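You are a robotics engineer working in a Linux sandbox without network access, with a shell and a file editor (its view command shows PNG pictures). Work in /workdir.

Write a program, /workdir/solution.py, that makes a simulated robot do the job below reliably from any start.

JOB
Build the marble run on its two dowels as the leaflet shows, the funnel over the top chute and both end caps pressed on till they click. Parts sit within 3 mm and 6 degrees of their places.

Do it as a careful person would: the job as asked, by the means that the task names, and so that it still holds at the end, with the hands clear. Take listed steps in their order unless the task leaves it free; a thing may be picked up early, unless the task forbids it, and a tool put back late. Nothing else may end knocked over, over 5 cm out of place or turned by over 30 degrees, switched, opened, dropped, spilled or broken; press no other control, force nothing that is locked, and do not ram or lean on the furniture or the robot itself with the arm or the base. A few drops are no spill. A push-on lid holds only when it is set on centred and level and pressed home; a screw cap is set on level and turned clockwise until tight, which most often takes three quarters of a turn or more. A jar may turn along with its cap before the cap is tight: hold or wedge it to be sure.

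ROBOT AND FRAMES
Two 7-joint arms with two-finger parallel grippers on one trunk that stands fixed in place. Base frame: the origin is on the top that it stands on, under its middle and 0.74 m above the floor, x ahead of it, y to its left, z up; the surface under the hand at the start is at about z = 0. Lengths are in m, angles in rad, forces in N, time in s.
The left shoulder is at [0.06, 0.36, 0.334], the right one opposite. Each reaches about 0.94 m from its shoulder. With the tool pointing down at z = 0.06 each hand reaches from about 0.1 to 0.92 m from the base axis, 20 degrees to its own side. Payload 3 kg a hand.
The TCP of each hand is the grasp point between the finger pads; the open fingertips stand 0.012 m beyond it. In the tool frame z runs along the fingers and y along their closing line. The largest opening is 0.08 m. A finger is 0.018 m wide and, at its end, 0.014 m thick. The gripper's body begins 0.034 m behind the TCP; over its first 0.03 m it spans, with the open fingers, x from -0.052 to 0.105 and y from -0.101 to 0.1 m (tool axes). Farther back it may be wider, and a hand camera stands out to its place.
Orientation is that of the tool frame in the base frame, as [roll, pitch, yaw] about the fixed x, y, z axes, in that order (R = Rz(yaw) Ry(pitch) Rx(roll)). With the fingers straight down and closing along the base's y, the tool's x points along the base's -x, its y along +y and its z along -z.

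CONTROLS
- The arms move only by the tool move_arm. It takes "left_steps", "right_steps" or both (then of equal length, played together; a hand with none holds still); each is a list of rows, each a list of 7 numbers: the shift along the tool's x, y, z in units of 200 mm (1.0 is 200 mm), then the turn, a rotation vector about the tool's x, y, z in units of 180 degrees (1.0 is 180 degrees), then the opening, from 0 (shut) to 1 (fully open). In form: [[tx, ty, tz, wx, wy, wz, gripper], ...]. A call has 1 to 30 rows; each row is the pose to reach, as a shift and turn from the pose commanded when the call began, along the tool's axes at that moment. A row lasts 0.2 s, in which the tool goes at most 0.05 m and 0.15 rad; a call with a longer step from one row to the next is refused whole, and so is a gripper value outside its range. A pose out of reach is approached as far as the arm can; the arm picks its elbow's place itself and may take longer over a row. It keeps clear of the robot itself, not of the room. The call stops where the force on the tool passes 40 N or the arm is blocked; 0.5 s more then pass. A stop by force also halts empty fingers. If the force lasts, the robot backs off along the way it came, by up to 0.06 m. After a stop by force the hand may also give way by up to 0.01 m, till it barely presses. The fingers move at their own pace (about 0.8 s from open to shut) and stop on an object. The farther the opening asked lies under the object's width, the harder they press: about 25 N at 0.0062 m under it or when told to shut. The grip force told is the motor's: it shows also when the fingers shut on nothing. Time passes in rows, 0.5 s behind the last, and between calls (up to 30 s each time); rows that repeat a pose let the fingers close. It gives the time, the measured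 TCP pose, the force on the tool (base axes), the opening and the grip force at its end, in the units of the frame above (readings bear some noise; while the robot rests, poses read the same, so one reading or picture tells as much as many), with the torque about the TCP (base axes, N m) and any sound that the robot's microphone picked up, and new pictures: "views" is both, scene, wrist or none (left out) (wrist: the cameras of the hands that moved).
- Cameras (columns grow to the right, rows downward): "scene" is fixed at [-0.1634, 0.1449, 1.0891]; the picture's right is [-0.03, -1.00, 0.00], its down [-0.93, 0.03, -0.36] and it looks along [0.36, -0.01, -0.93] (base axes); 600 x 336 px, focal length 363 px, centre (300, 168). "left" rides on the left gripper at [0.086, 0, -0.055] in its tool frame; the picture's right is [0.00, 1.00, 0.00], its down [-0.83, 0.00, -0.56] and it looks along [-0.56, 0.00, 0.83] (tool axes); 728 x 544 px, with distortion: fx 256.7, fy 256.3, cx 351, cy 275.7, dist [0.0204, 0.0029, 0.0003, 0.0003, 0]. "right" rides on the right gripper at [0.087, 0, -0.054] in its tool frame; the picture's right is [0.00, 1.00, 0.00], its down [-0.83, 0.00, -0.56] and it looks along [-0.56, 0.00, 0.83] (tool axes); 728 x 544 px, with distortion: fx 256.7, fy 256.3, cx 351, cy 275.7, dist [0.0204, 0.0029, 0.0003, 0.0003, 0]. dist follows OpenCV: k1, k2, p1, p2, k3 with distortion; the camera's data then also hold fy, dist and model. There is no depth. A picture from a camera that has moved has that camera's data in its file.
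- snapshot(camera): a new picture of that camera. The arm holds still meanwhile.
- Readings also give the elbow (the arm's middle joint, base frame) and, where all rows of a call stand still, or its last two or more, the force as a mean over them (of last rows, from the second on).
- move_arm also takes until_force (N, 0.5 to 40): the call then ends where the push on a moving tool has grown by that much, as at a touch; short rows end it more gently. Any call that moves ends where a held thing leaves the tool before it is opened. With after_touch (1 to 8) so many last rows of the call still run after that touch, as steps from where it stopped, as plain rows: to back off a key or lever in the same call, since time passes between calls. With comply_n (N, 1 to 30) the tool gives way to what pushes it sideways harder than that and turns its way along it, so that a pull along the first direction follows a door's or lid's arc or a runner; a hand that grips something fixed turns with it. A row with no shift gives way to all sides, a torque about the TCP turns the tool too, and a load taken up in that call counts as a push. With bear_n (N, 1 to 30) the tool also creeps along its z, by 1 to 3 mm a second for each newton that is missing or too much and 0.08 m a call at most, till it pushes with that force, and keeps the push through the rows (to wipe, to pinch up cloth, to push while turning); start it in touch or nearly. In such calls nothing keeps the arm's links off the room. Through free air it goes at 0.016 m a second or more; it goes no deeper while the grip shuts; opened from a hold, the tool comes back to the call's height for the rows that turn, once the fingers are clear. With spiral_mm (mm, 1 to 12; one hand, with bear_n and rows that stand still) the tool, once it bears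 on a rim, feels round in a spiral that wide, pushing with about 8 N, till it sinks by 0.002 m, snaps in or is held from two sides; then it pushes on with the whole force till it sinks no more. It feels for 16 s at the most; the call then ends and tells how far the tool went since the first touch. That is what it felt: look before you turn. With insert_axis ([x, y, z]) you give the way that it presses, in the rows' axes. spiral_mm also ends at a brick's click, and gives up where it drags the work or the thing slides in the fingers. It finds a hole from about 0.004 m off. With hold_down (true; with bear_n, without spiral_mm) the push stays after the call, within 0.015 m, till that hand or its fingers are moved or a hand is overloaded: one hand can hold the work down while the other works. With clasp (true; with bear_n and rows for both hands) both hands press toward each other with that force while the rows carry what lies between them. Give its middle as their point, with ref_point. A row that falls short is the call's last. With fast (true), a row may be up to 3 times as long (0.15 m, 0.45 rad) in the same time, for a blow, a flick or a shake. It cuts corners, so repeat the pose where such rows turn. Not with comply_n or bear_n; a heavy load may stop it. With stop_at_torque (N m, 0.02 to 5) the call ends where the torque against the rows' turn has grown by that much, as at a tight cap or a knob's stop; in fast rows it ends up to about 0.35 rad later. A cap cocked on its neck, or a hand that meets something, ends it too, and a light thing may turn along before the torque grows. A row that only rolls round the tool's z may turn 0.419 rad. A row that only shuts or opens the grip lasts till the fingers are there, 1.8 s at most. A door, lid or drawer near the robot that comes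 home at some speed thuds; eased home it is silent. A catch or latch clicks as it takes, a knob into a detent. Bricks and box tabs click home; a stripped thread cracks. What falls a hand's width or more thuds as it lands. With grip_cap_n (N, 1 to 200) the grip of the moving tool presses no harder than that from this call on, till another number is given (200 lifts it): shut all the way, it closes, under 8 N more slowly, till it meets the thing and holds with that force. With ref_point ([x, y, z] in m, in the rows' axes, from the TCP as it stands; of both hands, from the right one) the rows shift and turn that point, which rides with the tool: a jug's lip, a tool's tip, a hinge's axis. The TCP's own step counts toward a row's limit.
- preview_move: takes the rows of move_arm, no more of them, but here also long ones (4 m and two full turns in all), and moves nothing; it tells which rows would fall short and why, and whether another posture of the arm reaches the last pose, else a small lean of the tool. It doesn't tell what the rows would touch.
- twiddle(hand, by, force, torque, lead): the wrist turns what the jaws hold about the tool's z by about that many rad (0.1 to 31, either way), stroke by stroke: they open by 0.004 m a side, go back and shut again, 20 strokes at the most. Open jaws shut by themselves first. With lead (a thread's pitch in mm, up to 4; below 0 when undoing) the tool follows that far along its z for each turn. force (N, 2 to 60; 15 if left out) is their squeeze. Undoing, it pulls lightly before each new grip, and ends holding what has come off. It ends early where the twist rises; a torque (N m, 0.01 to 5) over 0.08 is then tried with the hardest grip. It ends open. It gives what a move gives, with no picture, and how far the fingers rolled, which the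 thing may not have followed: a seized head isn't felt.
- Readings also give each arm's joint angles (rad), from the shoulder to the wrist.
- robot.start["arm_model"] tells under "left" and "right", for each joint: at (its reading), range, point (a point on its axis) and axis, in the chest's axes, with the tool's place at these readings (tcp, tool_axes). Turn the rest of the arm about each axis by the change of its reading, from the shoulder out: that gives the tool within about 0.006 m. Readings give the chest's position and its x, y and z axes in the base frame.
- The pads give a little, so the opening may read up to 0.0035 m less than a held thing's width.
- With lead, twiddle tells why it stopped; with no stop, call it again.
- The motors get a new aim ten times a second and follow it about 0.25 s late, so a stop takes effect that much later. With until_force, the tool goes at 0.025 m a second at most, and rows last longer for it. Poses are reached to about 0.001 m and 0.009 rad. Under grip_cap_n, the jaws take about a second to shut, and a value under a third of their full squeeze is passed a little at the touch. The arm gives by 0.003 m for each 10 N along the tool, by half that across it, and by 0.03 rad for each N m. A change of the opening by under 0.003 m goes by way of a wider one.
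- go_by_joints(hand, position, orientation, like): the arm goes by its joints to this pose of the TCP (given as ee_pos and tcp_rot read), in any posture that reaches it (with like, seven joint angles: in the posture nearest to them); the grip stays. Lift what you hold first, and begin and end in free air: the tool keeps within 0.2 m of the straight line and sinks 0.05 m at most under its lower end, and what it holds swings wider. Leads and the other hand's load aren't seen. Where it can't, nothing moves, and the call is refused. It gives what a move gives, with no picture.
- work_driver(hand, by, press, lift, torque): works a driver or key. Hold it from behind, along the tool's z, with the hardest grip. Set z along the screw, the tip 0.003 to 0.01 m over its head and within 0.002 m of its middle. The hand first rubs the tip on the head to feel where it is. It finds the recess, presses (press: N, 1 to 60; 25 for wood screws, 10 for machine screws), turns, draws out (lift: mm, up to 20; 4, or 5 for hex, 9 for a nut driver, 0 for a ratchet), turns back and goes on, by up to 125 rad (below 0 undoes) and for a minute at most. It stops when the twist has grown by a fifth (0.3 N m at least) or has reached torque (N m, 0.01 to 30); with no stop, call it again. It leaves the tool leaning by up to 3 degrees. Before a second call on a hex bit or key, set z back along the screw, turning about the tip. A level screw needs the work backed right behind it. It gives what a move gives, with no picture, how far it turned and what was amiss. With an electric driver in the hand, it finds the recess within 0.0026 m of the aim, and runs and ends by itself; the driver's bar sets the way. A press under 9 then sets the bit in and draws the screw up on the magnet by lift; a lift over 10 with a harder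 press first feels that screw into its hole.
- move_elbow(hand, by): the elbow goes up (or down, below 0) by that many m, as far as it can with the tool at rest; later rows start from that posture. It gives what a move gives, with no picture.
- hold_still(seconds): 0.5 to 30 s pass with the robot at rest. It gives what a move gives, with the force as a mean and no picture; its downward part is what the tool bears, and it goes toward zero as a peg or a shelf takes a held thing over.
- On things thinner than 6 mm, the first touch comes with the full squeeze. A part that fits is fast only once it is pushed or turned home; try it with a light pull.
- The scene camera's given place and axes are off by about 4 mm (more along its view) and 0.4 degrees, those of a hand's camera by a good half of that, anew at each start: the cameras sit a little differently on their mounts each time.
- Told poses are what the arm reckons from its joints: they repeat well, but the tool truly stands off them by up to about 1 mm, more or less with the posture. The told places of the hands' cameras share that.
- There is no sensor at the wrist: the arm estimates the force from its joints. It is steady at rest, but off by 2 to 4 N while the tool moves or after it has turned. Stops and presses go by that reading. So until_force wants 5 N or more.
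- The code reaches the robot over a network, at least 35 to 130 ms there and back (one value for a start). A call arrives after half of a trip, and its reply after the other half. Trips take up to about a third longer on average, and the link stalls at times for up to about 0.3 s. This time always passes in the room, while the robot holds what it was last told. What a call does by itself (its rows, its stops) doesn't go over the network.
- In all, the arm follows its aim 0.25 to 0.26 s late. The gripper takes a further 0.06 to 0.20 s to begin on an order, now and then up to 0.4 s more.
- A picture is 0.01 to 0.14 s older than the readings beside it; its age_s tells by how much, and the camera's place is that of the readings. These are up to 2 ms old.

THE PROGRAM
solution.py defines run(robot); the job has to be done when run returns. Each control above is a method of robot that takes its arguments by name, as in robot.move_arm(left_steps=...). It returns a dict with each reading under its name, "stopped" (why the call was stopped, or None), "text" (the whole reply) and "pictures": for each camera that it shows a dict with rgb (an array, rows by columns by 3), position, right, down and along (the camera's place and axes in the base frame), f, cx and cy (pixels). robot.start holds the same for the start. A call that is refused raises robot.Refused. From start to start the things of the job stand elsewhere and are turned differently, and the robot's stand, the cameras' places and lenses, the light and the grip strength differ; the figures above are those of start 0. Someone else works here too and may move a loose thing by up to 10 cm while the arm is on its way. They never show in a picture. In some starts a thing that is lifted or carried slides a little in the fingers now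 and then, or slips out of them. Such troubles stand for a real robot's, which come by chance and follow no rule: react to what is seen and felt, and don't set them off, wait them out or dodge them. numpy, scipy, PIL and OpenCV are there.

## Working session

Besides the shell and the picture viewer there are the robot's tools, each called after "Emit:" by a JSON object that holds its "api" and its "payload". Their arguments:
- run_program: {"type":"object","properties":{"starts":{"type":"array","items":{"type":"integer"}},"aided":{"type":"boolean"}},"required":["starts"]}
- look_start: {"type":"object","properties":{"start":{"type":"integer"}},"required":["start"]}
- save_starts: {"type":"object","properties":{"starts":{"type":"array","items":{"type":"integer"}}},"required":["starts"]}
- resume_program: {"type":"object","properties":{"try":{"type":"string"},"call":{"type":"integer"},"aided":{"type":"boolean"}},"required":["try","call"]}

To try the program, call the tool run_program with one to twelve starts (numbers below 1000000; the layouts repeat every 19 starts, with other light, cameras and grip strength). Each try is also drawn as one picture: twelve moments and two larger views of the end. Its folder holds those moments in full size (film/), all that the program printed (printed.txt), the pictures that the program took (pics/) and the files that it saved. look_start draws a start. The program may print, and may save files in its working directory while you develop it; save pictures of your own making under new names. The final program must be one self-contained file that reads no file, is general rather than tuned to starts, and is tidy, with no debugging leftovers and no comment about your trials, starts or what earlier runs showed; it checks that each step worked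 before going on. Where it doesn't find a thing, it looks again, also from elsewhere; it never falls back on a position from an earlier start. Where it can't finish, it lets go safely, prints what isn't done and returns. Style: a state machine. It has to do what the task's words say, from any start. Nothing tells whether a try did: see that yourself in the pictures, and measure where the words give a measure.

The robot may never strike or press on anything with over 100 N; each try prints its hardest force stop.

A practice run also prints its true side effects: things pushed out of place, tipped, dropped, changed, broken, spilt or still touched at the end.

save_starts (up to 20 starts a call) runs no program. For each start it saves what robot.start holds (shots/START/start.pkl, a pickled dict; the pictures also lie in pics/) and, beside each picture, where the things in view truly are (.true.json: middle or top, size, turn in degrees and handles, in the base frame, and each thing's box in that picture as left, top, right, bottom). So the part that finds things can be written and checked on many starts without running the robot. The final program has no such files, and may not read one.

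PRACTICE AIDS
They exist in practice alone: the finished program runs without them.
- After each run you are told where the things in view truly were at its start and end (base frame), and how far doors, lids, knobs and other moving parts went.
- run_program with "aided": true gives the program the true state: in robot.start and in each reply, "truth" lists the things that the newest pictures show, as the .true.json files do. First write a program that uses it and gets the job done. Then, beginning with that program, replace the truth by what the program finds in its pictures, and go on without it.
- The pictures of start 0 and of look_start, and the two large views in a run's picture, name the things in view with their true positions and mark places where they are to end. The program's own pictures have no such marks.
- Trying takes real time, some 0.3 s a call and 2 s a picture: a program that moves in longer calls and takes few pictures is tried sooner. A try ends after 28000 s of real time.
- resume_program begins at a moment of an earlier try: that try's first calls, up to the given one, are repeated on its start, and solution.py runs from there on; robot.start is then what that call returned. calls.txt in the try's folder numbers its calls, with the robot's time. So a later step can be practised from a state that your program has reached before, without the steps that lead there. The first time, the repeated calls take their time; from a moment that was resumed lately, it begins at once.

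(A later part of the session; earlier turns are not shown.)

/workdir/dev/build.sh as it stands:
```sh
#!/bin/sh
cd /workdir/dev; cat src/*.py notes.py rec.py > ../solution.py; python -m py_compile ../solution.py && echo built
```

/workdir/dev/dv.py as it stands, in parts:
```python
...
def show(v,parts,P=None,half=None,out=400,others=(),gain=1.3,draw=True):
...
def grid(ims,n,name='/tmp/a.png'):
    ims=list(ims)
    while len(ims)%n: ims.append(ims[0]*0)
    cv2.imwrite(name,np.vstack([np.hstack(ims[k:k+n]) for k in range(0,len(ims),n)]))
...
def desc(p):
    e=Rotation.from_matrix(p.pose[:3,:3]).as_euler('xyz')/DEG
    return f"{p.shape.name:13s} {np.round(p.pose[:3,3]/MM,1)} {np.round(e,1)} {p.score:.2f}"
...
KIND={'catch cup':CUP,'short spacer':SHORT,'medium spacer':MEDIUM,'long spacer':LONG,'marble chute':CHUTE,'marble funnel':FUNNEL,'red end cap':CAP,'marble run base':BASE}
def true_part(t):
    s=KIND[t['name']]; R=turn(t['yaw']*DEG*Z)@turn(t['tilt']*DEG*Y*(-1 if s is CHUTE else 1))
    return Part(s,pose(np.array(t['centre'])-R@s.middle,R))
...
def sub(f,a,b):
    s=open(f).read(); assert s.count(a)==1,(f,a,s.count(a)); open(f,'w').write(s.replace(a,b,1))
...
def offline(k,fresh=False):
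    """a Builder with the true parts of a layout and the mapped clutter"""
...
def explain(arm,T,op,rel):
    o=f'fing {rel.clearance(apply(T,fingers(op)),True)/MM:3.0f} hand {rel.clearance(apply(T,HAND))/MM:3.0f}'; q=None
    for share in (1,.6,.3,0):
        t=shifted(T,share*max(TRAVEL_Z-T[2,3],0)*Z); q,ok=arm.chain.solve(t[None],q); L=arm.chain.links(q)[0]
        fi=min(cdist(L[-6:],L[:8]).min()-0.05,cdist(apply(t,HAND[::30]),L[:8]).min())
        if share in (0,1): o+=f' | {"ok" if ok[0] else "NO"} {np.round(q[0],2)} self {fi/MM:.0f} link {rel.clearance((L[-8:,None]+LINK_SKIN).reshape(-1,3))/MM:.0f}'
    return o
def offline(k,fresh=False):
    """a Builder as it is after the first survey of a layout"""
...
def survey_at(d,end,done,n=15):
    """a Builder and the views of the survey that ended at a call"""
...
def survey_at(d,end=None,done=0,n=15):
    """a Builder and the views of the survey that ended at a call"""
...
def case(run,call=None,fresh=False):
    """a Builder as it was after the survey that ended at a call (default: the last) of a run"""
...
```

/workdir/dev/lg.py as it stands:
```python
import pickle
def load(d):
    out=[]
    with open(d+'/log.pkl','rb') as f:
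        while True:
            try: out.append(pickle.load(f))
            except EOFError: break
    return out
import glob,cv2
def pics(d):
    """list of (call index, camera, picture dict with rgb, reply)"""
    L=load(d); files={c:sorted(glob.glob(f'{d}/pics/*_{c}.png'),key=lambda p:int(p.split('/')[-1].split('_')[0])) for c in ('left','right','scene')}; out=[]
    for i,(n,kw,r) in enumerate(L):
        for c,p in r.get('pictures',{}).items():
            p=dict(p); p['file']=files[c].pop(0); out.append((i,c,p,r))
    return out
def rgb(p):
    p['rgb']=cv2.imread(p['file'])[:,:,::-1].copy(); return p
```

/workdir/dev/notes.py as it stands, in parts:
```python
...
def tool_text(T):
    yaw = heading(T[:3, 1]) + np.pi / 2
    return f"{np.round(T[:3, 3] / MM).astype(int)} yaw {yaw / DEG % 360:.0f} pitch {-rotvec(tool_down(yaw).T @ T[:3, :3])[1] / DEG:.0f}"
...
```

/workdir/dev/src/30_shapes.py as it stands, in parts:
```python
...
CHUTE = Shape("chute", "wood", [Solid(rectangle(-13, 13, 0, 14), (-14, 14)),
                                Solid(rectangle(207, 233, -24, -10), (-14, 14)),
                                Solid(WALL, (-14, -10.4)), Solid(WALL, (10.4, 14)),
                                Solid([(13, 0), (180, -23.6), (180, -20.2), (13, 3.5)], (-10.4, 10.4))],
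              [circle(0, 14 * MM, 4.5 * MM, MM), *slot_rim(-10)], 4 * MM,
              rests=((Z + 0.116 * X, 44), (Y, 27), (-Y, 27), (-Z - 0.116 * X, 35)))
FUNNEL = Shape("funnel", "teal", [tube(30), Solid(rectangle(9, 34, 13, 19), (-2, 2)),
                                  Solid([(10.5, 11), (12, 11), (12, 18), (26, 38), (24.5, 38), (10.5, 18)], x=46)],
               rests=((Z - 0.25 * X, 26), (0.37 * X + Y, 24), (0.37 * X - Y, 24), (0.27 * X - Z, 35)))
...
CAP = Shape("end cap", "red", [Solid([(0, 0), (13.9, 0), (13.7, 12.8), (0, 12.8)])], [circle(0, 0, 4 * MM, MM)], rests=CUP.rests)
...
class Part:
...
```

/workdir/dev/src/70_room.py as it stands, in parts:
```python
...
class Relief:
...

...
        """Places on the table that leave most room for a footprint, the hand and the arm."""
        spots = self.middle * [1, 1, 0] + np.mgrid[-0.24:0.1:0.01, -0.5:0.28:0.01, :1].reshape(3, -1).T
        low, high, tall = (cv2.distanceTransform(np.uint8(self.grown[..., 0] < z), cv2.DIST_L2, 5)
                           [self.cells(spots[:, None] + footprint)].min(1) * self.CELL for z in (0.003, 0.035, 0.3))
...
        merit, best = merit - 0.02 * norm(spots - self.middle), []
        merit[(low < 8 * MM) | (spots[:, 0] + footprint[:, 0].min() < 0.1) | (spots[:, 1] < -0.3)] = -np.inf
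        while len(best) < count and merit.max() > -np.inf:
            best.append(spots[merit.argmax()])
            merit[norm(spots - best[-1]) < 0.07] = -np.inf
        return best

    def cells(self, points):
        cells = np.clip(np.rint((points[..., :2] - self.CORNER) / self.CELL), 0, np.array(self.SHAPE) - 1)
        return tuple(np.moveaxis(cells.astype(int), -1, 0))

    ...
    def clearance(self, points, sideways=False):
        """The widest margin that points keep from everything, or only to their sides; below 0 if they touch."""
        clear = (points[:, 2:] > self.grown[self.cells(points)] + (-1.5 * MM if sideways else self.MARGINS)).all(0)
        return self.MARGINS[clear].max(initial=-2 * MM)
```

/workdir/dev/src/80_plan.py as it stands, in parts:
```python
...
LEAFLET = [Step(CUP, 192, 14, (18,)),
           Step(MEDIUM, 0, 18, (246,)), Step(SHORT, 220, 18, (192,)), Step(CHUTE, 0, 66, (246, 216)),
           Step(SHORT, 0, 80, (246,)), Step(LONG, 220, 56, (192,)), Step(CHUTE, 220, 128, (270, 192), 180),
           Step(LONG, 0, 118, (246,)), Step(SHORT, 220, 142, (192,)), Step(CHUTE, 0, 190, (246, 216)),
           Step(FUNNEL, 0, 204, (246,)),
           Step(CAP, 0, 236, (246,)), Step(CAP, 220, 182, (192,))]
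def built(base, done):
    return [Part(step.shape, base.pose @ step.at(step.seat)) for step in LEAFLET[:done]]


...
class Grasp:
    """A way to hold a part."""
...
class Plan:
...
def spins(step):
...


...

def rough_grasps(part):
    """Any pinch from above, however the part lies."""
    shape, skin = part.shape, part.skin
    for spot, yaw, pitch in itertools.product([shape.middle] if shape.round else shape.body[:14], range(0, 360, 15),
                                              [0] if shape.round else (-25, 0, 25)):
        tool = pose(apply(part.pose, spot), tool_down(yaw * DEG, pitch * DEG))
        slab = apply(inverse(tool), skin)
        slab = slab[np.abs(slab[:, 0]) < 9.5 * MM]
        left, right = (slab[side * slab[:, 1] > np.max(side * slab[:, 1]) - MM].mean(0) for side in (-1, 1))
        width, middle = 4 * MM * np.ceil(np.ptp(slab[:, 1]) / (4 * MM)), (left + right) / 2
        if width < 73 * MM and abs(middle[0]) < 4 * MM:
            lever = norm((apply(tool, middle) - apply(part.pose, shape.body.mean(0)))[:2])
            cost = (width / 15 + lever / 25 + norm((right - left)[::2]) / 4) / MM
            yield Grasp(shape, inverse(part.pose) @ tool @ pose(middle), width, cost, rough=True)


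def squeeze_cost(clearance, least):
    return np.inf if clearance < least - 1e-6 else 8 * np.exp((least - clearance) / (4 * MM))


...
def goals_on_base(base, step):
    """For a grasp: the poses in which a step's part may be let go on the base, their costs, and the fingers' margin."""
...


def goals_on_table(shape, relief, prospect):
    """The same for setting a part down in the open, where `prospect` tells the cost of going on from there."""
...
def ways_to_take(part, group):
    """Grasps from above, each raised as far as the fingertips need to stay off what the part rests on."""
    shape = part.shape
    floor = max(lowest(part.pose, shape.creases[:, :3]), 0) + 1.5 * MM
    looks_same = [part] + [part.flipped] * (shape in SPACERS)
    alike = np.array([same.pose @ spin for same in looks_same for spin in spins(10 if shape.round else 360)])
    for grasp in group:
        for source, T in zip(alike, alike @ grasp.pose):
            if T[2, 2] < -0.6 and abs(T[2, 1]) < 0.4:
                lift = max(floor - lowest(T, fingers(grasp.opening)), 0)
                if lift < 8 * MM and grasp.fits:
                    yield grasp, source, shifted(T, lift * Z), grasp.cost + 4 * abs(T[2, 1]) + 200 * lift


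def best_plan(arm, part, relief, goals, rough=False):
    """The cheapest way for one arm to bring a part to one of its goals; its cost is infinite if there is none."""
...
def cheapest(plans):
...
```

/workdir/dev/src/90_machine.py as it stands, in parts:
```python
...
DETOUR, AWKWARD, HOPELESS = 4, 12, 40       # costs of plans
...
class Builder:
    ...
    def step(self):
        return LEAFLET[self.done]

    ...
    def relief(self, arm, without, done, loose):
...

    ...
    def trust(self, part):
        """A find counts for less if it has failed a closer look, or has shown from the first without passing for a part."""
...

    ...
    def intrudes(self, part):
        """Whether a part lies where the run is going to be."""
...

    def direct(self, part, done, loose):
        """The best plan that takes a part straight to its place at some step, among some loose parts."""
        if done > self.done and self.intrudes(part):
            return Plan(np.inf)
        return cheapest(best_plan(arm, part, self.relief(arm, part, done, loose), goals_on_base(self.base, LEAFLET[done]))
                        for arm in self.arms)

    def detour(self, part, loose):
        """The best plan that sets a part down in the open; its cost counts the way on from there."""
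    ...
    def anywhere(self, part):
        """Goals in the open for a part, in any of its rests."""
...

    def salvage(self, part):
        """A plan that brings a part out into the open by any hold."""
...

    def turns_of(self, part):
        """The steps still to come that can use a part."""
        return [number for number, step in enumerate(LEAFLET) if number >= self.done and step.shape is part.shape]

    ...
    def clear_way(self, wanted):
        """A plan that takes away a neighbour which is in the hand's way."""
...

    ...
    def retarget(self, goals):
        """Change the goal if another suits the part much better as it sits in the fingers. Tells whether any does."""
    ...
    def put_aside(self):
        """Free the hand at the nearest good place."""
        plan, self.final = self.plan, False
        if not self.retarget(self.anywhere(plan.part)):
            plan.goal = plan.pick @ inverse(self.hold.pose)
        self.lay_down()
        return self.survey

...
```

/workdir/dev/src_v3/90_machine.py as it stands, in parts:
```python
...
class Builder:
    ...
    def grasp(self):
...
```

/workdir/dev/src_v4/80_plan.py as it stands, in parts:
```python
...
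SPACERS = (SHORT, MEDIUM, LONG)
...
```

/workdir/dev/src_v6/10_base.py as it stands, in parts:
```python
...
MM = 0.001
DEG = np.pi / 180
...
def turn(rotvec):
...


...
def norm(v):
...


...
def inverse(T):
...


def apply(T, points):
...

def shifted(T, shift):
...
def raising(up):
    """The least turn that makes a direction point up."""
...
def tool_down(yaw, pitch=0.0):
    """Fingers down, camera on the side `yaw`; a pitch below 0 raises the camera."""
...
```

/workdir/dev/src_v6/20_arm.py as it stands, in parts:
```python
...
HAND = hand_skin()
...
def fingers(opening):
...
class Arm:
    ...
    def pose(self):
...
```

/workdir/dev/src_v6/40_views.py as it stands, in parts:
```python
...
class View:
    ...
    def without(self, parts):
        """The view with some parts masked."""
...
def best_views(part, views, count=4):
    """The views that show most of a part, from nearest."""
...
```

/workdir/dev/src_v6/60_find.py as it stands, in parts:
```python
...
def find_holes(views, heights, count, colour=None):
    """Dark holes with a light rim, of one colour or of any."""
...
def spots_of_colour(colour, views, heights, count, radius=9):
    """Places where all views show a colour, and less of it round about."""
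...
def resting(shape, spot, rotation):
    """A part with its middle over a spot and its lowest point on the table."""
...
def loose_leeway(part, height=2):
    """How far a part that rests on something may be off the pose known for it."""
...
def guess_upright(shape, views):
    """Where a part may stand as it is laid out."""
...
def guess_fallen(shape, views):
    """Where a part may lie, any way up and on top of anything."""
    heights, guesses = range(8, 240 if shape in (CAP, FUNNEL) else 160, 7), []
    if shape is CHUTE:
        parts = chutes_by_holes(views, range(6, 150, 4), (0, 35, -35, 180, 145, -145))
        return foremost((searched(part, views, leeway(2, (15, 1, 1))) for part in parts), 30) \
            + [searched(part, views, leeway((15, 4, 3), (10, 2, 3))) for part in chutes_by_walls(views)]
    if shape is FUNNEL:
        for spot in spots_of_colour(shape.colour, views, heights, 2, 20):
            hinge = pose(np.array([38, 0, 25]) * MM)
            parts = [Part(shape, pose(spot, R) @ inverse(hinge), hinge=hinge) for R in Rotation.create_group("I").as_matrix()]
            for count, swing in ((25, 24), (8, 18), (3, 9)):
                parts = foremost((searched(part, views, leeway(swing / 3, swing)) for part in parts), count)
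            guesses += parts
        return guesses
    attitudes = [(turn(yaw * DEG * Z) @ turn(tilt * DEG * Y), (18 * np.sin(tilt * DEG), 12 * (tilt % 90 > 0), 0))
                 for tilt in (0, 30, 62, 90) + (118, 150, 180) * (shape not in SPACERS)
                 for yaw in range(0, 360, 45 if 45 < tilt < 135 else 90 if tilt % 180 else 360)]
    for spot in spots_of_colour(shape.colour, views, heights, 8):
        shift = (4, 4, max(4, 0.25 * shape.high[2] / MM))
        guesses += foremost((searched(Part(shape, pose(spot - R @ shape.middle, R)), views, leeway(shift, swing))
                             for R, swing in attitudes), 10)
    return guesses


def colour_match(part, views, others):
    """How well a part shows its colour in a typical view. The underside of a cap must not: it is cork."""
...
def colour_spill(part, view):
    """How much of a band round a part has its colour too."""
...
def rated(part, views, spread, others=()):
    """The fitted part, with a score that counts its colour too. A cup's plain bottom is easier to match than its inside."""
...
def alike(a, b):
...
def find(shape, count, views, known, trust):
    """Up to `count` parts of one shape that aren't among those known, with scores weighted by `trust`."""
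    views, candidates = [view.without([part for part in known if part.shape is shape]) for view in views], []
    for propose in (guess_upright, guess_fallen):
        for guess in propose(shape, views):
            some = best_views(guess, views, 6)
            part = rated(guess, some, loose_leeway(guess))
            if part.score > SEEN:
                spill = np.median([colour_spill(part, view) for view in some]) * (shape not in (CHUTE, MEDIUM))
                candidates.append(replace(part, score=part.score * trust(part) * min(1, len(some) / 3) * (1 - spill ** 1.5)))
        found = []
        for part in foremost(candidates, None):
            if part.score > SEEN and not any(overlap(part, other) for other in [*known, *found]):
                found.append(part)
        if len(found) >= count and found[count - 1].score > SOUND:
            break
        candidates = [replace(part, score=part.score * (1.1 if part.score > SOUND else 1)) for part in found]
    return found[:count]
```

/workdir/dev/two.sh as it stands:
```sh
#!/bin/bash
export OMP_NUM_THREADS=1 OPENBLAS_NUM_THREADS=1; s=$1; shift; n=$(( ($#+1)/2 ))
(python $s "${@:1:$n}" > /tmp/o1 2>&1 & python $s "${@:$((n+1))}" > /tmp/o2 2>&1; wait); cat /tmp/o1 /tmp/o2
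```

```bash
cd /workdir/dev && python - <<'E'
from dv import sub
f='src/70_room.py'
s=open(f).read(); a=s.index('    def open_spots'); b=s.index('    def cells')
s=s[:a]+'''    def open_spots(self, footprint, count=5):
        """Places on the table that leave most room for a footprint, the hand and the arm."""
        (x0, y0, _), (x1, y1, _) = [0.1, -0.38, 0] - footprint.min(0), self.middle + [0.12, 0.33, 0] - footprint.max(0)
        spots = np.mgrid[x0:x1:0.01, y0:y1:0.01, :1].reshape(3, -1).T
        low, high, tall = (cv2.distanceTransform(np.uint8(self.grown[..., 0] < z), cv2.DIST_L2, 5)
                           [self.cells(spots[:, None] + footprint)].min(1) * self.CELL for z in (0.003, 0.035, 0.3))
        merit = np.minimum(low, 0.04) + 0.2 * (np.minimum(high, 0.13) + np.minimum(tall, 0.28))
        merit, best = np.where(low > 8 * MM, merit - 0.02 * norm(spots - self.middle), -np.inf), []
        while len(best) < count and merit.max() > -np.inf:
            best.append(spots[merit.argmax()])
            merit[norm(spots - best[-1]) < 0.07] = -np.inf
        return best

'''+s[b:]
open(f,'w').write(s)
E
cat > t40.py <<'E'
# why a part is not found: run:call:shape:x,y,z
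from dv import *
import sys
for a in sys.argv[1:]:
    d,c,sh,P=a.split(':'); P=np.array(eval(P))*MM; shape=eval(sh); d=glob.glob(f'../runs/*start{d}')[-1]
    b,vs=survey_at(d,int(c)); b0,b.first_views=survey_at(d); b.first_stock=[true_part(t) for t in b0.truth]
    base=[true_part(t) for t in b.truth if 'base' in t['name']][0]
    known=[p for p in built(base,13) if p.shape is shape and any(KIND[t['name']] is shape and norm(t['centre']-p.middle)<.005 for t in b.truth)]
    vs=[v.without(known) for v in vs]
    print(a,len(known),'spots',np.round(spots_of_colour(shape.colour,vs,range(8,240 if shape in (CAP,FUNNEL) else 160,7),14)/MM).astype(int).tolist())
    C=[]
    for g in guess_upright(shape,vs)+guess_fallen(shape,vs):
        if norm((g.middle-P)[:2])<.04:
            some=best_views(g,vs,6); p=rated(g,some,loose_leeway(g)); C.append((p.score,g,p,some))
    for s,g,p,some in sorted(C,key=lambda c:-c[0])[:4]: print('  ',f'{g.score:.2f}',np.round(p.middle/MM),np.round(p.pose[:3,2],2),f'{s:.2f} col {colour_match(p,some,()):.2f} trust {b.trust(p):.2f} spill {np.median([colour_spill(p,v) for v in some]):.2f}')
    if C:
        s,g,p,some=max(C,key=lambda c:c[0]); grid([show(v,[p],out=200) for v in some],6,f'/tmp/{shape.colour}{c}.png')
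E
./two.sh t40.py 107:721:CAP:365,192,14 86:740:CAP:361,-174,17 79:735:LONG:467,402,9 109:73:CUP:366,-36,27; grep "found long" ../runs/024_start79/printed.txt | tail -10 | cut -c1-80
```

```text
107:721:CAP:365,192,14 1 spots [[386, -500, 8], [348, -500, 8], [370, 194, 15], [562, -476, 50], [588, -430, 141], [572, 68, 78], [408, -440, 225], [406, -440, 225], [410, -440, 225], [412, -440, 232], [406, -438, 232], [408, -438, 225], [412, -438, 232], [414, -438, 239]]
   0.61 [365. 192.  14.] [-0.01  1.    0.03] 0.47 col 1.00 trust 1.00 spill 0.00
   0.47 [365. 192.  14.] [-0.03  1.    0.07] 0.45 col 1.00 trust 1.00 spill 0.00
   0.38 [365. 192.  14.] [-0.02  1.   -0.  ] 0.45 col 1.00 trust 1.00 spill 0.00
   0.34 [365. 191.  15.] [0.12 0.68 0.72] 0.31 col 1.00 trust 1.00 spill 0.00
86:740:CAP:361,-174,17 1 spots [[386, -500, 8], [348, -500, 8], [562, -476, 50], [614, -438, 106], [578, 56, 78], [398, -426, 204], [400, -424, 211], [398, -420, 218], [400, -418, 225], [402, -418, 225], [400, -416, 225], [400, -420, 218], [402, -416, 225], [402, -414, 232]]
   0.00 [ 361. -171.   12.] [0. 0. 1.] 0.02 col 0.03 trust 1.00 spill 0.00
79:735:LONG:467,402,9 1 spots [[494, 408, 8], [452, 396, 8], [362, -456, 15], [368, -174, 22], [454, -174, 22], [276, -176, 22], [458, -456, 15], [276, -456, 15], [568, -440, 57], [560, -204, 57], [548, -384, 22], [538, -422, 99], [458, -376, 15], [274, -378, 15]]
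   0.57 [469. 400.   8.] [-0.96 -0.27  0.  ] 0.45 col 1.00 trust 1.00 spill 0.00
   0.66 [469. 401.   8.] [ 0.96  0.28 -0.  ] 0.45 col 1.00 trust 1.00 spill 0.00
   0.76 [469. 400.   8.] [-0.96 -0.27  0.  ] 0.45 col 1.00 trust 1.00 spill 0.00
   0.63 [469. 400.   8.] [-0.96 -0.27  0.  ] 0.45 col 1.00 trust 1.00 spill 0.00
109:73:CUP:366,-36,27 0 spots [[368, -36, 29], [36, 38, 155], [0, 10, 106], [730, 34, 134], [734, 106, 113], [704, 36, 155], [700, 86, 148]]
   0.97 [367. -36.  27.] [0.01 0.08 1.  ] 0.56 col 0.94 trust 1.00 spill 0.00
   0.93 [367. -36.  27.] [-0.03  0.03  1.  ] 0.55 col 0.92 trust 1.00 spill 0.00
   0.96 [367. -36.  27.] [0. 0. 1.] 0.55 col 0.92 trust 1.00 spill 0.00
   0.94 [367. -36.  27.] [ 0.04 -0.03  1.  ] 0.55 col 0.92 trust 1.00 spill 0.00
[395] found long spacer [599.5  92.3  35.7] [-0.1  0.  -0. ] sc 0.55 <err [ 0.5 
[506] found long spacer [468.3 401.1   9.3] [  -0.7   88.7 -165.7] sc 0.47 <err 
[533] found long spacer [469.2 400.3   7.4] [-178.7   90.    17.3] sc 0.44 <err 
[560] found long spacer [469.1 399.8   6.9] [ 86.1  80.9 101.8] sc 0.41 <err [ 2
[587] found long spacer [469.1 400.3   7.6] [   0.4   89.9 -163.5] sc 0.33 <err 
[614] found long spacer [469.1 399.8   6.9] [-0.2 89.6 15.4] sc 0.31 <err [ 2.1 
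[641] found long spacer [472.9 401.4  -1.1] [-16.2  68.2  -8.4] sc 0.34 <err [  
[668] found long spacer [467.9 400.6  -1.1] [  23.5   61.6 -134.2] sc 0.25 <err 
[695] found long spacer [ 374.5 -165.6   19.6] [ 90.6  76.2 -89.4] sc 0.22 <err 
[735] found long spacer [ 301.5 -454.7   14. ] [ 98.2  88.2 -81.5] sc 0.37 <err 
```

```bash
cd /workdir/dev && python - <<'E'
from dv import sub
f='src/60_find.py'
sub(f,'''        return guesses
    attitudes =''','''        return guesses
    if shape is CAP:        # upside down it shows little red, but its hole
        guesses = [Part(shape, pose(hole, turn(np.pi * X))) for hole in find_holes(views, range(13, 40, 4), 30)]
    attitudes =''')
sub(f,'''                candidates.append(replace(part, score=part.score * trust(part) * min(1, len(some) / 3) * (1 - spill ** 1.5)))
''','''                teeters = shape.round and 0.98 < abs(part.pose[2, 2]) < 0.9997
                weight = trust(part) * min(1, len(some) / 3) * (1 - spill ** 1.5) * (1 - 0.12 * teeters)
                candidates.append(replace(part, score=part.score * weight))
''')
E
grep "found base" ../runs/024_start107/printed.txt | cut -c1-6 | tr '\n' ' '; grep "found end" ../runs/024_start107/printed.txt | tail -10 | cut -c1-80; python t40.py 86:740:CAP:361,-174,17 | tail -4;  N=3 ./two.sh t38.py 79:506 107:478
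```

```text
[29] f [70] f [265]  [328]  [440]  [495]  [522]  [549]  [585]  [612]  [639]  [666]  [693]  [721]  [440] found end cap [365.  192.2  14.7] [-1.3 88.3 90.4] sc 0.46 <err [-1.   0.2
[495] found end cap [364.9 192.   14.1] [ 0.8 88.1 91.6] sc 0.45 <err [-0.1  0. 
[522] found end cap [364.9 192.2  14. ] [ 0.2 88.6 92.1] sc 0.51 <err [-0.1  0.2
[549] found end cap [ 339.5 -443.3  244.1] [ -0.1  71.2 -90.1] sc 0.41 <err [ -2
[585] found end cap [365.1 192.2  14.6] [-6.7 85.8 84.9] sc 0.49 <err [0.1 0.2 0
[612] found end cap [365.1 191.9  13.9] [-9.2 88.  80.1] sc 0.48 <err [ 0.1 -0.1
[639] found end cap [365.  192.1  14.7] [-1.4 88.5 88.8] sc 0.41 <err [-0.   0.1
[666] found end cap [365.  192.   13.8] [-0.3 88.3 90.7] sc 0.36 <err [-0.   0. 
[693] found end cap [365.5 191.3  12.7] [ 28.7  17.6 175.9] sc 0.29 <err [ 0.5 -
[721] found end cap [365.4 192.8  16.3] [ -5.9  34.9 -90.1] sc 0.27 <err [0.4 0.
86:740:CAP:361,-174,17 1 spots [[386, -500, 8], [348, -500, 8], [562, -476, 50], [614, -438, 106], [578, 56, 78], [398, -426, 204], [400, -424, 211], [398, -420, 218], [400, -418, 225], [402, -418, 225], [400, -416, 225], [400, -420, 218], [402, -416, 225], [402, -414, 232]]
   0.00 [ 361. -173.   17.] [ 0. -0. -1.] 0.31 col 0.50 trust 1.00 spill 0.00
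   0.00 [ 361. -171.   12.] [0. 0. 1.] 0.02 col 0.03 trust 1.00 spill 0.00
== 79:506 done 7
  Trouble no way to take the long spacer 33s
== 107:478 done 12
  Trouble no way to take the end cap 32s
```

```bash
cd /workdir/dev && rm cache/case_024_start107_478.pkl; cat > t41.py <<'E'
from dv import *
import dv,sys; dv.note=lambda *a:None
for a in sys.argv[1:]:
  b=case(*a.split(':')); p=[p for p in b.loose if p.shape is b.step.shape][0]; print(desc(p),p.middle/MM); rel=b.relief(b.arms[0],p,b.done,b.loose); O=[]
  G=list(rough_grasps(p)); print(len(G),'fit',sum(g.fits for g in G))
  for g,s,T,c in ways_to_take(p,G):
    f,h=rel.clearance(apply(T,fingers(g.opening)),True),rel.clearance(apply(T,HAND)); O.append((min(f+2*MM,h,6*MM),f,h,c,g,T))
  print(len(O),'fingers ok',sum(o[1]>=0 for o in O),'hand ok',sum(o[2]>0 for o in O))
  for m,f,h,c,g,T in sorted(O,key=lambda o:-o[0]-.01*o[2]+1e-4*o[3])[:5]: print(tool_text(T),f'w{g.width/MM:.0f} c{c:.1f}',explain(b.arms[0],T,g.opening,rel))
E
./two.sh t41.py 79:506 107:495
```

```text
long spacer   [503.1 410.4   8.5] [  -0.7   88.7 -165.7] 0.47 [468.31 401.06   9.29]
14 fit 14
28 fingers ok 28 hand ok 0
[468 401  14] yaw 30 pitch 0 w28 c6.7 fing  20 hand   0 | ok [-0.1  -0.42  0.    2.49 -0.    1.08 -2.72] self 296 link 28 | ok [-0.1   0.4  -0.    2.63 -0.    0.11 -2.72] self 263 link 6
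[468 401  14] yaw 330 pitch 0 w48 c8.7 fing  14 hand   0 | ok [ 0.3  -0.45 -0.37  2.48 -0.18  1.09 -3.62] self 288 link 28 | ok [ 1.56 -1.22 -1.95  2.49 -1.66  1.07 -2.8 ] self 187 link -2
[468 401  15] yaw 330 pitch 2 w48 c9.1 fing  14 hand   0 | ok [ 0.34 -0.43 -0.41  2.45 -0.17  1.14 -3.62] self 295 link 28 | ok [ 1.54 -1.32 -1.92  2.48 -1.64  1.18 -2.83] self 191 link -2
[468 401  14] yaw 15 pitch 0 w20 c2.3 fing  28 hand  -2 | ok [-0.1  -0.42  0.    2.49 -0.    1.08 -2.98] self 296 link 28 | ok [-0.1   0.4  -0.    2.63 -0.    0.11 -2.98] self 263 link 6
[468 401  14] yaw 195 pitch -0 w20 c2.3 fing  28 hand  -2 | ok [-0.1  -0.42  0.    2.49 -0.    1.08  0.16] self 296 link 28 | ok [-0.1   0.4  -0.    2.63 -0.    0.11  0.16] self 263 link 6
end cap       [365.  185.6  13.9] [ 0.8 88.1 91.6] 0.45 [364.92 192.04  14.09]
24 fit 24
126 fingers ok 0 hand ok 0
[365 192  14] yaw 0 pitch -0 w16 c1.2 fing  -2 hand  -2 | ok [ 0.5  -0.64  0.    2.65  0.    1.13 -2.64] self 259 link 28 | ok [ 0.5   0.33  0.    2.82  0.   -0.01 -2.64] self 215 link -2
[365 192  14] yaw 180 pitch -0 w16 c1.2 fing  -2 hand  -2 | ok [ 0.5  -0.64  0.    2.65 -0.    1.13  0.5 ] self 259 link 28 | ok [ 0.5   0.33  0.    2.82  0.   -0.01  0.5 ] self 215 link -2
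[365 192  15] yaw 0 pitch 10 w16 c1.4 fing  -2 hand  -2 | ok [ 0.46 -0.53 -0.    2.55  0.08  1.28 -2.7 ] self 287 link 28 | ok [ 0.49  0.32  0.04  2.73  0.31  0.26 -2.92] self 257 link -2
[365 192  15] yaw 180 pitch -10 w16 c1.4 fing  -2 hand  -2 | ok [ 0.46 -0.53 -0.    2.55  0.08  1.28  0.44] self 278 link 28 | ok [0.49 0.32 0.04 2.73 0.31 0.26 0.22] self 257 link -2
[365 192  15] yaw 360 pitch -10 w16 c1.4 fing  -2 hand  -2 | ok [ 0.54 -0.74  0.    2.76 -0.11  0.98 -2.55] self 226 link 28 | ok [ 0.35  0.39 -0.05  2.6  -1.92  0.04 -0.93] self 218 link 2
```

```bash
cd /workdir/dev && python - <<'E'
from dv import sub
f='src/80_plan.py'
s=open(f).read(); a=s.index('def rough_grasps'); b=s.index('def squeeze_cost')
s=s[:a]+'''def rough_grasps(part):
    """Any pinch from above, however the part lies."""
    body, skin = apply(part.pose, part.shape.body), part.skin
    for yaw, pitch in itertools.product(range(0, 360, 10), (-50, -38, -25, -12, 0, 12, 25)):
        R = tool_down(yaw * DEG, pitch * DEG)
        points, centre = skin @ R, body.mean(0) @ R
        for x in np.quantile(body @ R[:, 0], np.linspace(0.1, 0.9, 7)):
            slab = points[np.abs(points[:, 0] - x) < 9.5 * MM]
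            left, right = (slab[side * slab[:, 1] > np.max(side * slab[:, 1]) - MM].mean(0) for side in (-1, 1))
            width, middle = 4 * MM * np.ceil(np.ptp(slab[:, 1]) / (4 * MM)), (left + right) / 2
            if width < 73 * MM and abs(middle[0] - x) < 5 * MM:
                cost = width / 15 + norm(middle - centre) / 25 + norm((right - left)[::2]) / 4 + abs(middle[0] - x)
                yield Grasp(part.shape, inverse(part.pose) @ pose(R @ [x, *middle[1:]], R), width, cost / MM, True)


'''+s[b:]
open(f,'w').write(s)
sub(f,'''        for source, T in zip(alike, alike @ grasp.pose):
''','''        for source, T in zip(alike[:1] if grasp.rough else alike, alike @ grasp.pose):
''')
E
./two.sh t41.py 79:506 107:495 | cut -c1-200
cat > t42.py <<'E'
# coverage: a part at random places near the run
from dv import *
import dv,sys; dv.note=lambda *a:None
for a in sys.argv[1:]:
    name,seed,n=a.split(':'); shape=eval(name); rnd=np.random.default_rng(int(seed)); out=Counter(); t0=time.time()
    while sum(out.values())<int(n):
        k=rnd.integers(19); b=offline(k); done=rnd.choice([i for i,s in enumerate(LEAFLET) if s.shape is shape])
        for i in range(done+1): b.loose.remove([p for p in b.loose if p.shape is LEAFLET[i].shape][0])
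        b.done=done; b.setbacks=1; up,_=shape.rests[rnd.integers(len(shape.rests))]
        if shape is CHUTE and rnd.random()<.5: up=shape.rests[0][0]
        if shape in SPACERS and rnd.random()<.7: up=X
        spot=b.base.middle*[1,1,0]+[rnd.normal(.01,.08),rnd.uniform(-.2,.2),0]
        yaw=rnd.normal(90,40)+180*rnd.integers(2) if shape is CHUTE else rnd.uniform(0,360)
        p=resting(shape,spot,turn(yaw*DEG*Z)@raising(up)); loc=apply(inverse(b.base.pose),p.skin)
        on=(np.abs(loc[:,1])<.055)&(loc[:,0]>-.03)&(loc[:,0]<.25)
        if on.any():
            if on.mean()<.5: continue
            p=Part(shape,shifted(p.pose,.018*Z))
        if cKDTree(np.vstack([b.clutter]+[q.skin for q in b.stack+b.loose]+[b.base.skin[b.base.skin[:,2]>.022]])).query(p.skin)[0].min()<.003: continue
        p.score=.6; b.loose.append(p)
        r='direct' if b.direct(p,done,b.loose) else 'detour' if b.detour(p,b.loose) else 'salvage' if b.salvage(p) else 'clear' if b.clear_way([p]) else 'NONE'
        out[r]+=1
        if r=='NONE': print('  NONE',k,done,np.round((p.middle-b.base.middle*[1,1,0])/MM),np.round(p.pose[:3,2],1),round(yaw),flush=True)
    print(a,dict(out),f'{time.time()-t0:.0f}s',flush=True)
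E
timeout 570 ./two.sh t42.py CUP:1:20 SHORT:1:20 CAP:1:20 LONG:1:20
```

```text
long spacer   [503.1 410.4   8.5] [  -0.7   88.7 -165.7] 0.47 [468.31 401.06   9.29]
1093 fit 908
764 fingers ok 639 hand ok 68
[470 402  15] yaw 10 pitch -12 w24 c5.2 fing  28 hand  10 | ok [-0.1  -0.53  0.    2.64 -0.02  0.83 -3.05] self 262 link 28 | ok [ 0.02  0.44 -0.17  2.71 -0.28 -0.23 -2.81] self 229 link -2
[451 396  14] yaw 20 pitch 0 w24 c5.1 fing  10 hand   6 | ok [-0.09 -0.48  0.    2.54 -0.    1.09 -2.89] self 285 link 28 | ok [-0.09  0.38 -0.    2.69 -0.    0.08 -2.89] self 250 link -2
[470 402  15] yaw 20 pitch -12 w24 c5.2 fing  28 hand   6 | ok [-0.09 -0.53  0.    2.63 -0.07  0.84 -2.83] self 260 link 28 | ok [ 0.23  0.48 -0.45  2.65 -0.81 -0.23 -2.14] self 213 link -2
[459 399  15] yaw 10 pitch -12 w24 c5.6 fing  20 hand   6 | ok [-0.09 -0.57  0.    2.66 -0.02  0.84 -3.04] self 255 link 28 | ok [ 0.07  0.44 -0.23  2.74 -0.35 -0.26 -2.75] self 219 link -2
[478 404  15] yaw 10 pitch -12 w24 c5.7 fing  28 hand   6 | ok [-0.1  -0.5   0.    2.61 -0.02  0.82 -3.05] self 267 link 28 | ok [-0.    0.45 -0.14  2.69 -0.24 -0.21 -2.85] self 236 link -2
end cap       [365.  185.6  13.9] [ 0.8 88.1 91.6] 0.45 [364.92 192.04  14.09]
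1466 fit 1466
1405 fingers ok 5 hand ok 3
[364 193  16] yaw 310 pitch -25 w32 c5.5 fing  -2 hand   0 | ok [ 0.57 -0.9  -0.13  2.93  0.11  0.7  -3.62] self 191 link 28 | NO [-0.05  0.49  0.35  2.92 -0.18 -0.55 -3.62] self 147 link 28
[366 191  16] yaw 310 pitch -25 w32 c5.7 fing  -2 hand   0 | ok [ 0.57 -0.89 -0.13  2.93  0.11  0.69 -3.62] self 193 link 28 | NO [ 2.83 -0.5  -2.68  2.95 -0.32 -0.55 -3.62] self 123 link 28
[366 192  16] yaw 220 pitch -25 w28 c6.4 fing  -2 hand   0 | ok [ 0.32 -0.49 -0.01  2.53  0.37  1.36  0.88] self 260 link 28 | ok [0.42 0.34 0.02 2.63 0.86 0.52 0.31] self 292 link -2
[365 192  17] yaw 330 pitch -38 w28 c7.2 fing  -2 hand   0 | NO [ 0.2  -0.99  0.43  3.01  0.71  0.51 -3.62] self 154 link 28 | NO [ 2.83 -0.45 -2.43  2.93  0.22 -0.55 -3.62] self 145 link 20
[365 192  17] yaw 200 pitch -38 w24 c7.5 fing  -2 hand   0 | ok [ 0.29 -0.28 -0.01  2.35  0.37  1.63  0.55] self 291 link 28 | ok [0.34 0.43 0.01 2.47 0.55 0.86 0.21] self 321 link -2
  NONE 10 0 [ 81. 115.   9.] [ 0.  0. -1.] 69
CUP:1:20 {'salvage': 3, 'direct': 7, 'detour': 8, 'NONE': 1, 'clear': 1} 160s
  NONE 18 8 [   0. -154.   12.] [-0. -0.  1.] 224
  NONE 11 4 [-88.  37.  10.] [ 0.1 -1.   0. ] 94
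  NONE 16 8 [-69. 134.  10.] [ 0.2 -1.   0. ] 101
  NONE 8 8 [ -26. -102.   28.] [-0.1  1.   0. ] 277
  NONE 0 8 [79. 53. 10.] [-0.4  0.9  0. ] 292
  NONE 2 8 [-4. 39. 28.] [-0.9  0.5  0. ] 330
  NONE 13 4 [10. 77. 30.] [-0. -0.  1.] 188
  NONE 7 8 [  4. -47.  28.] [1. 0. 0.] 181
SHORT:1:20 {'direct': 9, 'salvage': 2, 'NONE': 8, 'clear': 1} 209s
  NONE 18 12 [-33. -36.  32.] [1.  0.3 0. ] 198
  NONE 13 12 [23. 57. 24.] [ 0. -0. -1.] 307
  NONE 12 12 [-31. 128.  24.] [-0. -0. -1.] 246
  NONE 16 12 [14. 58. 24.] [-0. -0.  1.] 259
  NONE 7 12 [-27.  56.  24.] [ 0. -0. -1.] 290
  NONE 5 12 [30. -7. 24.] [ 0. -0. -1.] 322
  NONE 15 11 [30. 69. 32.] [-0.9  0.5  0. ] 331
  NONE 11 12 [ 1. 64. 24.] [ 0.  0. -1.] 88
  NONE 7 12 [ -1. -48.  24.] [-0. -0.  1.] 261
  NONE 4 11 [ 13. -50.  24.] [-0.  0. -1.] 152
  NONE 5 12 [-8. 10. 24.] [ 0.  0. -1.] 54
  NONE 5 11 [ 77. -82.   6.] [ 0. -0. -1.] 305
  NONE 15 12 [-40. -42.  32.] [-0.9  0.4  0. ] 339
CAP:1:20 {'NONE': 13, 'salvage': 1, 'detour': 4, 'direct': 2} 274s
  NONE 15 7 [-29. -19.  28.] [-0.7 -0.7  0. ] 48
  NONE 11 5 [-88.  37.  10.] [ 0.1 -1.   0. ] 94
  NONE 2 7 [-4. 39. 28.] [-0.9  0.5  0. ] 330
  NONE 7 7 [  4. -47.  28.] [1. 0. 0.] 181
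  NONE 12 5 [ 258. -155.   10.] [ 1.  -0.2  0. ] 168
LONG:1:20 {'direct': 12, 'NONE': 5, 'salvage': 3} 118s
```

```bash
cd /workdir/dev && timeout 578 ./two.sh t42.py CHUTE:1:16 CHUTE:2:16
```

```text
  NONE 16 9 [13. 57. 31.] [0.1 0.1 1. ] 237
CHUTE:1:16 {'detour': 4, 'salvage': 7, 'direct': 4, 'NONE': 1} 130s
CHUTE:2:16 {'direct': 6, 'detour': 2, 'salvage': 8} 85s
```

```bash
cd /workdir/dev && time N=3 timeout 578 ./two.sh t38.py 79:506 84 93 85 109 95
```

```text
== 79:506 done 7
<sys>:0: UserWarning: Gimbal lock detected. Setting third angle to zero since it is not possible to uniquely determine all angles.
  7 DETOUR left long spacer cost 17.1 w24 pick [480 404  15] yaw 200 pitch -12 grasp [-6  0 24] yaw 0 pitch -101 to [238 671  21] yaw 275 pitch -11 roll 0 -> [90. 90.  0.] drop 5 20s
  7  left long spacer cost 4.6 w20 pick [238 682  17] yaw 270 pitch -30 grasp [ 7  0 58] yaw 0 pitch 60 to [367 462 282] yaw 75 pitch 60 roll 0  0s
== 84 done 9
  9 DETOUR right chute cost 22.5 w28 pick [388 272  25] yaw 280 pitch -12 grasp [218  -3 -17] yaw 104 pitch -76 to [208 -20  18] yaw 243 pitch -7 roll 0 -> [-90.   0.  90.] drop 1 17s
  9 DETOUR left chute cost 22.8 w20 pick [ 192 -150   24] yaw 82 pitch -18 grasp [ 89 -10   0] yaw 270 pitch 59 to [322 359  55] yaw 160 pitch 1 roll -0 -> [-42.   8. 180.] drop 3 14s
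  9  right chute cost 2.4 w28 pick [284 353  18] yaw 180 pitch -17 grasp [128   0   0] yaw 0 pitch -10 to [365  27 190] yaw 270 pitch -10 roll 0  2s
== 93 done 10
  10 DETOUR left funnel cost 14.0 w36 pick [386 262  21] yaw 60 pitch -0 grasp [ 0  0 15] yaw 151 pitch -12 to [231  25  20] yaw 319 pitch 16 roll 0 -> [-74.  -2. 152.] drop 3 47s
  10 DETOUR left funnel cost 10.9 w48 pick [194  34  26] yaw 30 pitch -0 grasp [39 -3 24] yaw 290 pitch 87 to [204 -76  26] yaw 30 pitch -0 roll 0 -> [-90. -20. 155.] drop 0 62s
  10 DETOUR left funnel cost 10.2 w48 pick [204 -76  26] yaw 30 pitch 0 grasp [39 -3 24] yaw 290 pitch 87 to [204 -76  26] yaw 30 pitch -0 roll 0 -> [-90. -20. 155.] drop 0 53s
== 85 done 9
  9 DETOUR left chute cost 20.0 w68 pick [411 174  19] yaw 160 pitch -25 grasp [136   0  -7] yaw 227 pitch -0 to [213  65  35] yaw 140 pitch 5 roll -0 -> [  0.  -7. -90.] drop 24 6s
  9 DETOUR right chute cost 20.1 w52 pick [212 -13  14] yaw 230 pitch 0 grasp [214  -1 -14] yaw 320 pitch 5 to [212 -13  15] yaw 230 pitch 0 roll 0 -> [  0.  -7. -90.] drop 2 6s
  9 DETOUR right chute cost 20.1 w52 pick [212 -13  14] yaw 230 pitch 0 grasp [214  -1 -14] yaw 320 pitch 5 to [212 -13  15] yaw 230 pitch 0 roll 0 -> [  0.  -7. -90.] drop 2 7s
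== 109 done 8
  8 DETOUR right short spacer cost 15.7 w28 pick [468  82  16] yaw 180 pitch -25 grasp [-7  2 12] yaw 1 pitch -90 to [254  60  20] yaw 175 pitch -5 roll 0 -> [-90.  70.   0.] drop 4 31s
  8 DETOUR right short spacer cost 8.6 w28 pick [259  60  14] yaw 180 pitch 0 grasp [-3 -2 12] yaw 290 pitch 127 to [259  60  17] yaw 180 pitch 0 roll 0 -> [-90.  70.   0.] drop 3 46s
  8 DETOUR right short spacer cost 8.6 w28 pick [259  60  14] yaw 180 pitch 0 grasp [-3 -2 12] yaw 290 pitch 127 to [259  60  17] yaw 180 pitch 0 roll 0 -> [-90.  70.   0.] drop 3 46s
== 95 done 10
  10 DETOUR right funnel cost 9.3 w52 pick [371  79 218] yaw 320 pitch 25 grasp [46  0 38] yaw 67 pitch -21 to [252  77  31] yaw 335 pitch -15 roll 0 -> [  0.  14. -90.] drop 2 25s
  10  right funnel cost 7.9 w20 pick [252 125  24] yaw 299 pitch -23 grasp [ 0  0 21] yaw 30 pitch -35 to [365 206 225] yaw 300 pitch -35 roll -7  0s
real	3m33.964s
user	6m19.471s
sys	0m0.484s
```

```bash
cd /workdir/dev && python - <<'E'
from dv import sub
f='src/90_machine.py'
s=open(f).read(); a=s.index('    def direct(self'); b=s.index('    def turns_of')
s=s[:a]+'''    def plan_for(self, part, done, loose, goals, rough=False):
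        """The better arm's plan for a part at some step, among some loose parts."""
        return cheapest(best_plan(arm, part, self.relief(arm, part, done, loose), goals, rough) for arm in self.arms)

    def direct(self, part, done, loose):
        """The best plan that takes a part straight to its place."""
        if done > self.done and self.intrudes(part):
            return Plan(np.inf)
        return self.plan_for(part, done, loose, goals_on_base(self.base, LEAFLET[done]))

    def detour(self, part, loose, rough=False):
        """The best plan that sets a part down in the open; its cost counts the way on from there."""
        def prospect(moved):
            gain = moved.pose[2, 2] - part.pose[2, 2]       # in uprightness
            if gain < -0.5:
                return np.inf
            onward = self.direct(moved, self.turns_of(part)[0], others)
            if onward or gain < 0.5 and not rough:
                return onward.cost
            stays = moved.pose @ spins(10 if part.shape.round else 360)     # it has to be taken up once more
            return HOPELESS - 10 * gain + self.plan_for(moved, self.done, others, lambda grasp: (stays, 0, 0)).cost

        others = [other for other in loose if other is not part]
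        goals = goals_on_table(part.shape, self.relief(None, part, len(LEAFLET), loose), prospect)
        return self.plan_for(part, self.done, loose, goals, rough)

    def salvage(self, part):
        return self.detour(part, self.loose, rough=True)

'''+s[b:]
open(f,'w').write(s)
sub(f,'''        if not self.retarget(self.anywhere(plan.part)):
''','''        relief = self.relief(None, plan.part, len(LEAFLET), self.loose)
        if not self.retarget(goals_on_table(plan.part.shape, relief, lambda part: 5 * (1 - part.pose[2, 2]))):
''')
sub('src/80_plan.py','cost = width / 15','cost = width / 6')
sub('src/70_room.py','[0.12, 0.33, 0]','[0.12, 0.3, 0]')
E
time N=3 timeout 578 ./two.sh t38.py 79:506 84 93 85 109 95 87:309; for s in 84 85 93 95 100 109 79 87; do echo $s $(grep -B1 -A1 DROP ../runs/024_start$s/printed.txt | grep -v '^--' | tail -3 | cut -c1-30); done
```

```text
== 79:506 done 7
  7 DETOUR left long spacer cost 19.6 w24 pick [470 401  16] yaw 200 pitch -25 grasp [-7  0 35] yaw 0 pitch -114 to [428 601  27] yaw 182 pitch -13 roll 0 -> [139.  75. -43.] drop 3 23s
  7  left long spacer cost 4.3 w20 pick [450 599  17] yaw 179 pitch -30 grasp [ 7  0 58] yaw 0 pitch 60 to [367 462 282] yaw 75 pitch 60 roll -0  0s
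== 84 done 9
  9 DETOUR right chute cost 38.4 w24 pick [389 272  22] yaw 290 pitch -12 grasp [218   0 -17] yaw 113 pitch -66 to [190 -20  49] yaw 265 pitch -9 roll 0 -> [-44. -11.  97.] drop 5 36s
  9  left chute cost 4.0 w28 pick [ 193 -147   19] yaw 270 pitch -3 grasp [92  0  5] yaw 180 pitch -10 to [365  63 195] yaw 90 pitch -10 roll 0  2s
== 93 done 10
  10 DETOUR right funnel cost 23.6 w40 pick [388 265  20] yaw 230 pitch -12 grasp [-3  2 16] yaw 313 pitch 16 to [233 112  30] yaw 268 pitch 13 roll 0 -> [-26.  21. -53.] drop 3 73s
  10  right funnel cost 2.5 w20 pick [231 106  24] yaw 315 pitch 4 grasp [ 0  0 21] yaw 360 pitch -10 to [365 155 225] yaw 270 pitch -10 roll -0  0s
== 85 done 9
  9 DETOUR right chute cost 35.1 w68 pick [411 174  19] yaw 160 pitch -25 grasp [136   0  -7] yaw 227 pitch -0 to [123 -81  35] yaw 320 pitch 5 roll -0 -> [ 0. -7. 90.] drop 24 10s
  9  right chute cost 7.8 w28 pick [ 123 -127   22] yaw 270 pitch -30 grasp [92  0  9] yaw 180 pitch -37 to [314 113 199] yaw 90 pitch -37 roll 0  2s
== 109 done 8
  8 DETOUR right short spacer cost 18.8 w28 pick [468  82  16] yaw 180 pitch -25 grasp [-7  2 12] yaw 1 pitch -90 to [218 115  20] yaw 265 pitch -5 roll 0 -> [-90.  70.  90.] drop 4 44s
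  8  right short spacer cost 5.1 w20 pick [215 120  14] yaw 180 pitch -0 grasp [-4  0 15] yaw 0 pitch -90 to [ 363 -117  185] yaw 134 pitch -90 roll 0  0s
== 95 done 10
  10 DETOUR left funnel cost 17.4 w52 pick [371  79 218] yaw 320 pitch 25 grasp [46  0 38] yaw 67 pitch -21 to [206 122  31] yaw 20 pitch -15 roll 0 -> [  0.  14. -45.] drop 2 39s
  10  right funnel cost 2.7 w20 pick [171 156  24] yaw 315 pitch 14 grasp [ 0  0 21] yaw 0 pitch -0 to [365 206 225] yaw 270 pitch 0 roll 0  0s
== 87:309 done 3
  3 DETOUR left chute cost 27.8 w28 pick [473 468  34] yaw 208 pitch -13 grasp [175   0  -5] yaw 180 pitch -20 to [ 203 -193   18] yaw 270 pitch -13 roll 0 -> [ 0. -7. 90.] drop 0 8s
  3 DETOUR left end cap cost 10.4 w28 pick [483 446  16] yaw 180 pitch -14 grasp [ 0  0 15] yaw 0 pitch -14 to [471  93  17] yaw 90 pitch -14 roll -0 -> [ 0.  0. 90.] drop 2 22s
  3  left chute cost 13.7 w4 pick [284 626  45] yaw 344 pitch -20 grasp [103 -12   9] yaw 180 pitch -20 to [353 352  75] yaw 90 pitch -20 roll 1  23s
84 [229] move_arm heard: thud Trouble: DROP 6 chute [360. 2 [256] found base [365.3 44.6
85 [351] vantages 2.72 [-120. Trouble: DROP 9 chute [361.7 1 [382] found base [314.1 94.4
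93 [392] move_arm heard: thud Trouble: DROP 10 funnel [365. [421] found base [364.9 44.8
95 [357] move_arm heard: thud Trouble: DROP 10 funnel [364.3 [386] found base [364.8 95.7
100 [416] move_arm head pan, til Trouble: DROP 10 funnel [364.4 [417] move_arm head pan, til
109 [401] vantages 0.29 [ 0. 60. Trouble: DROP 7 long spacer [ [430] found base [362.5 -4.3
79 [477] move_arm heard: thud, Trouble: DROP 7 long spacer [3 [506] found base [365.3 345.4
87 [375] move_arm heard: thud Trouble: DROP 5 long spacer [3 [402] found base [366. 345.3
real	2m26.824s
user	4m40.251s
sys	0m0.752s
```

```bash
cd /workdir/dev && ./build.sh; grep -m3 "head pan" ../runs/024_start100/printed.txt | cut -c1-200; grep -A12 "DROP 10" ../runs/024_start100/printed.txt | cut -c1-60 | head -5; grep "verify long" ../runs/024_start109/printed.txt | cut -c1-40
```

```text
built
  [1] move_arm head pan, tilt: [0.094, 1.114]
  [2] move_arm head pan, tilt: [0.094, 1.114]
  [3] move_arm head pan, tilt: [0.094, 1.114]
Trouble: DROP 10 funnel [364.4  44.6 308.5]
  [417] move_arm head pan, tilt: [0.094, 1.114]
  [418] move_arm head pan, tilt: [0.094, 1.114]
  [419] move_arm head pan, tilt: [0.094, 1.114]
  [420] move_arm head pan, tilt: [0.094, 1.114]
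[362] verify long spacer [ 360.1 -114.6 
[452] verify long spacer [364.9 105.4 15
```

Emit:
{"api": "resume_program", "payload": {"try": "024_start85", "call": 356, "aided": true}}

```text
start 85: the program ran to its end; ended at 2035 s after 250 calls; force stops 0; side effects: none; picture: runs/026_start85/film.png
truly, at the start (base frame, m): catch cup middle [0.174, 0.211, 0.009], turned 110.0 degrees; short spacer middle [0.227, -0.012, 0.012], turned 146.0 degrees; medium spacer middle [0.236, -0.215, 0.024], turned 132.0 degrees; marble chute middle [0.307, 0.433, 0.013], turned 173.0 degrees; short spacer middle [0.44, 0.01, 0.012], turned 119.0 degrees; long spacer middle [0.431, 0.072, 0.036], turned 166.0 degrees; marble chute middle [0.3, 0.324, 0.034], turned 176.0 degrees; short spacer middle [0.108, -0.084, 0.012], turned 168.0 degrees; long spacer middle [0.334, -0.213, 0.036], turned 28.0 degrees; marble chute middle [0.297, 0.276, 0.034], turned 176.0 degrees; marble funnel middle [0.228, -0.131, 0.023], turned -168.0 degrees; red end cap middle [0.171, 0.058, 0.007], turned 137.0 degrees; red end cap middle [0.158, 0.131, 0.007], turned -22.0 degrees; marble run leaflet middle [0.579, 0.095, 0.133], turned -90.0 degrees; chute rest middle [0.3, 0.324, 0.022], turned -94.0 degrees; marble run base middle [0.315, 0.095, 0.123], turned -90.0 degrees
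truly, at the end (base frame, m): catch cup middle [0.313, 0.013, 0.023], turned -13.0 degrees; medium spacer middle [0.314, 0.205, 0.042], turned -174.0 degrees; marble chute middle [0.401, 0.199, 0.021], turned -59.0 degrees; long spacer middle [0.315, 0.204, 0.154], turned 173.0 degrees; marble chute middle [0.314, 0.095, 0.064], turned -90.0 degrees; short spacer middle [0.314, -0.016, 0.154], turned -163.0 degrees; long spacer middle [0.314, -0.015, 0.092], turned 37.0 degrees; marble chute middle [0.314, 0.094, 0.126], turned 90.0 degrees; marble funnel middle [0.228, -0.131, 0.023], turned -168.0 degrees; red end cap middle [0.162, 0.054, 0.007], turned 148.0 degrees; red end cap middle [0.158, 0.131, 0.007], turned -22.0 degrees
```

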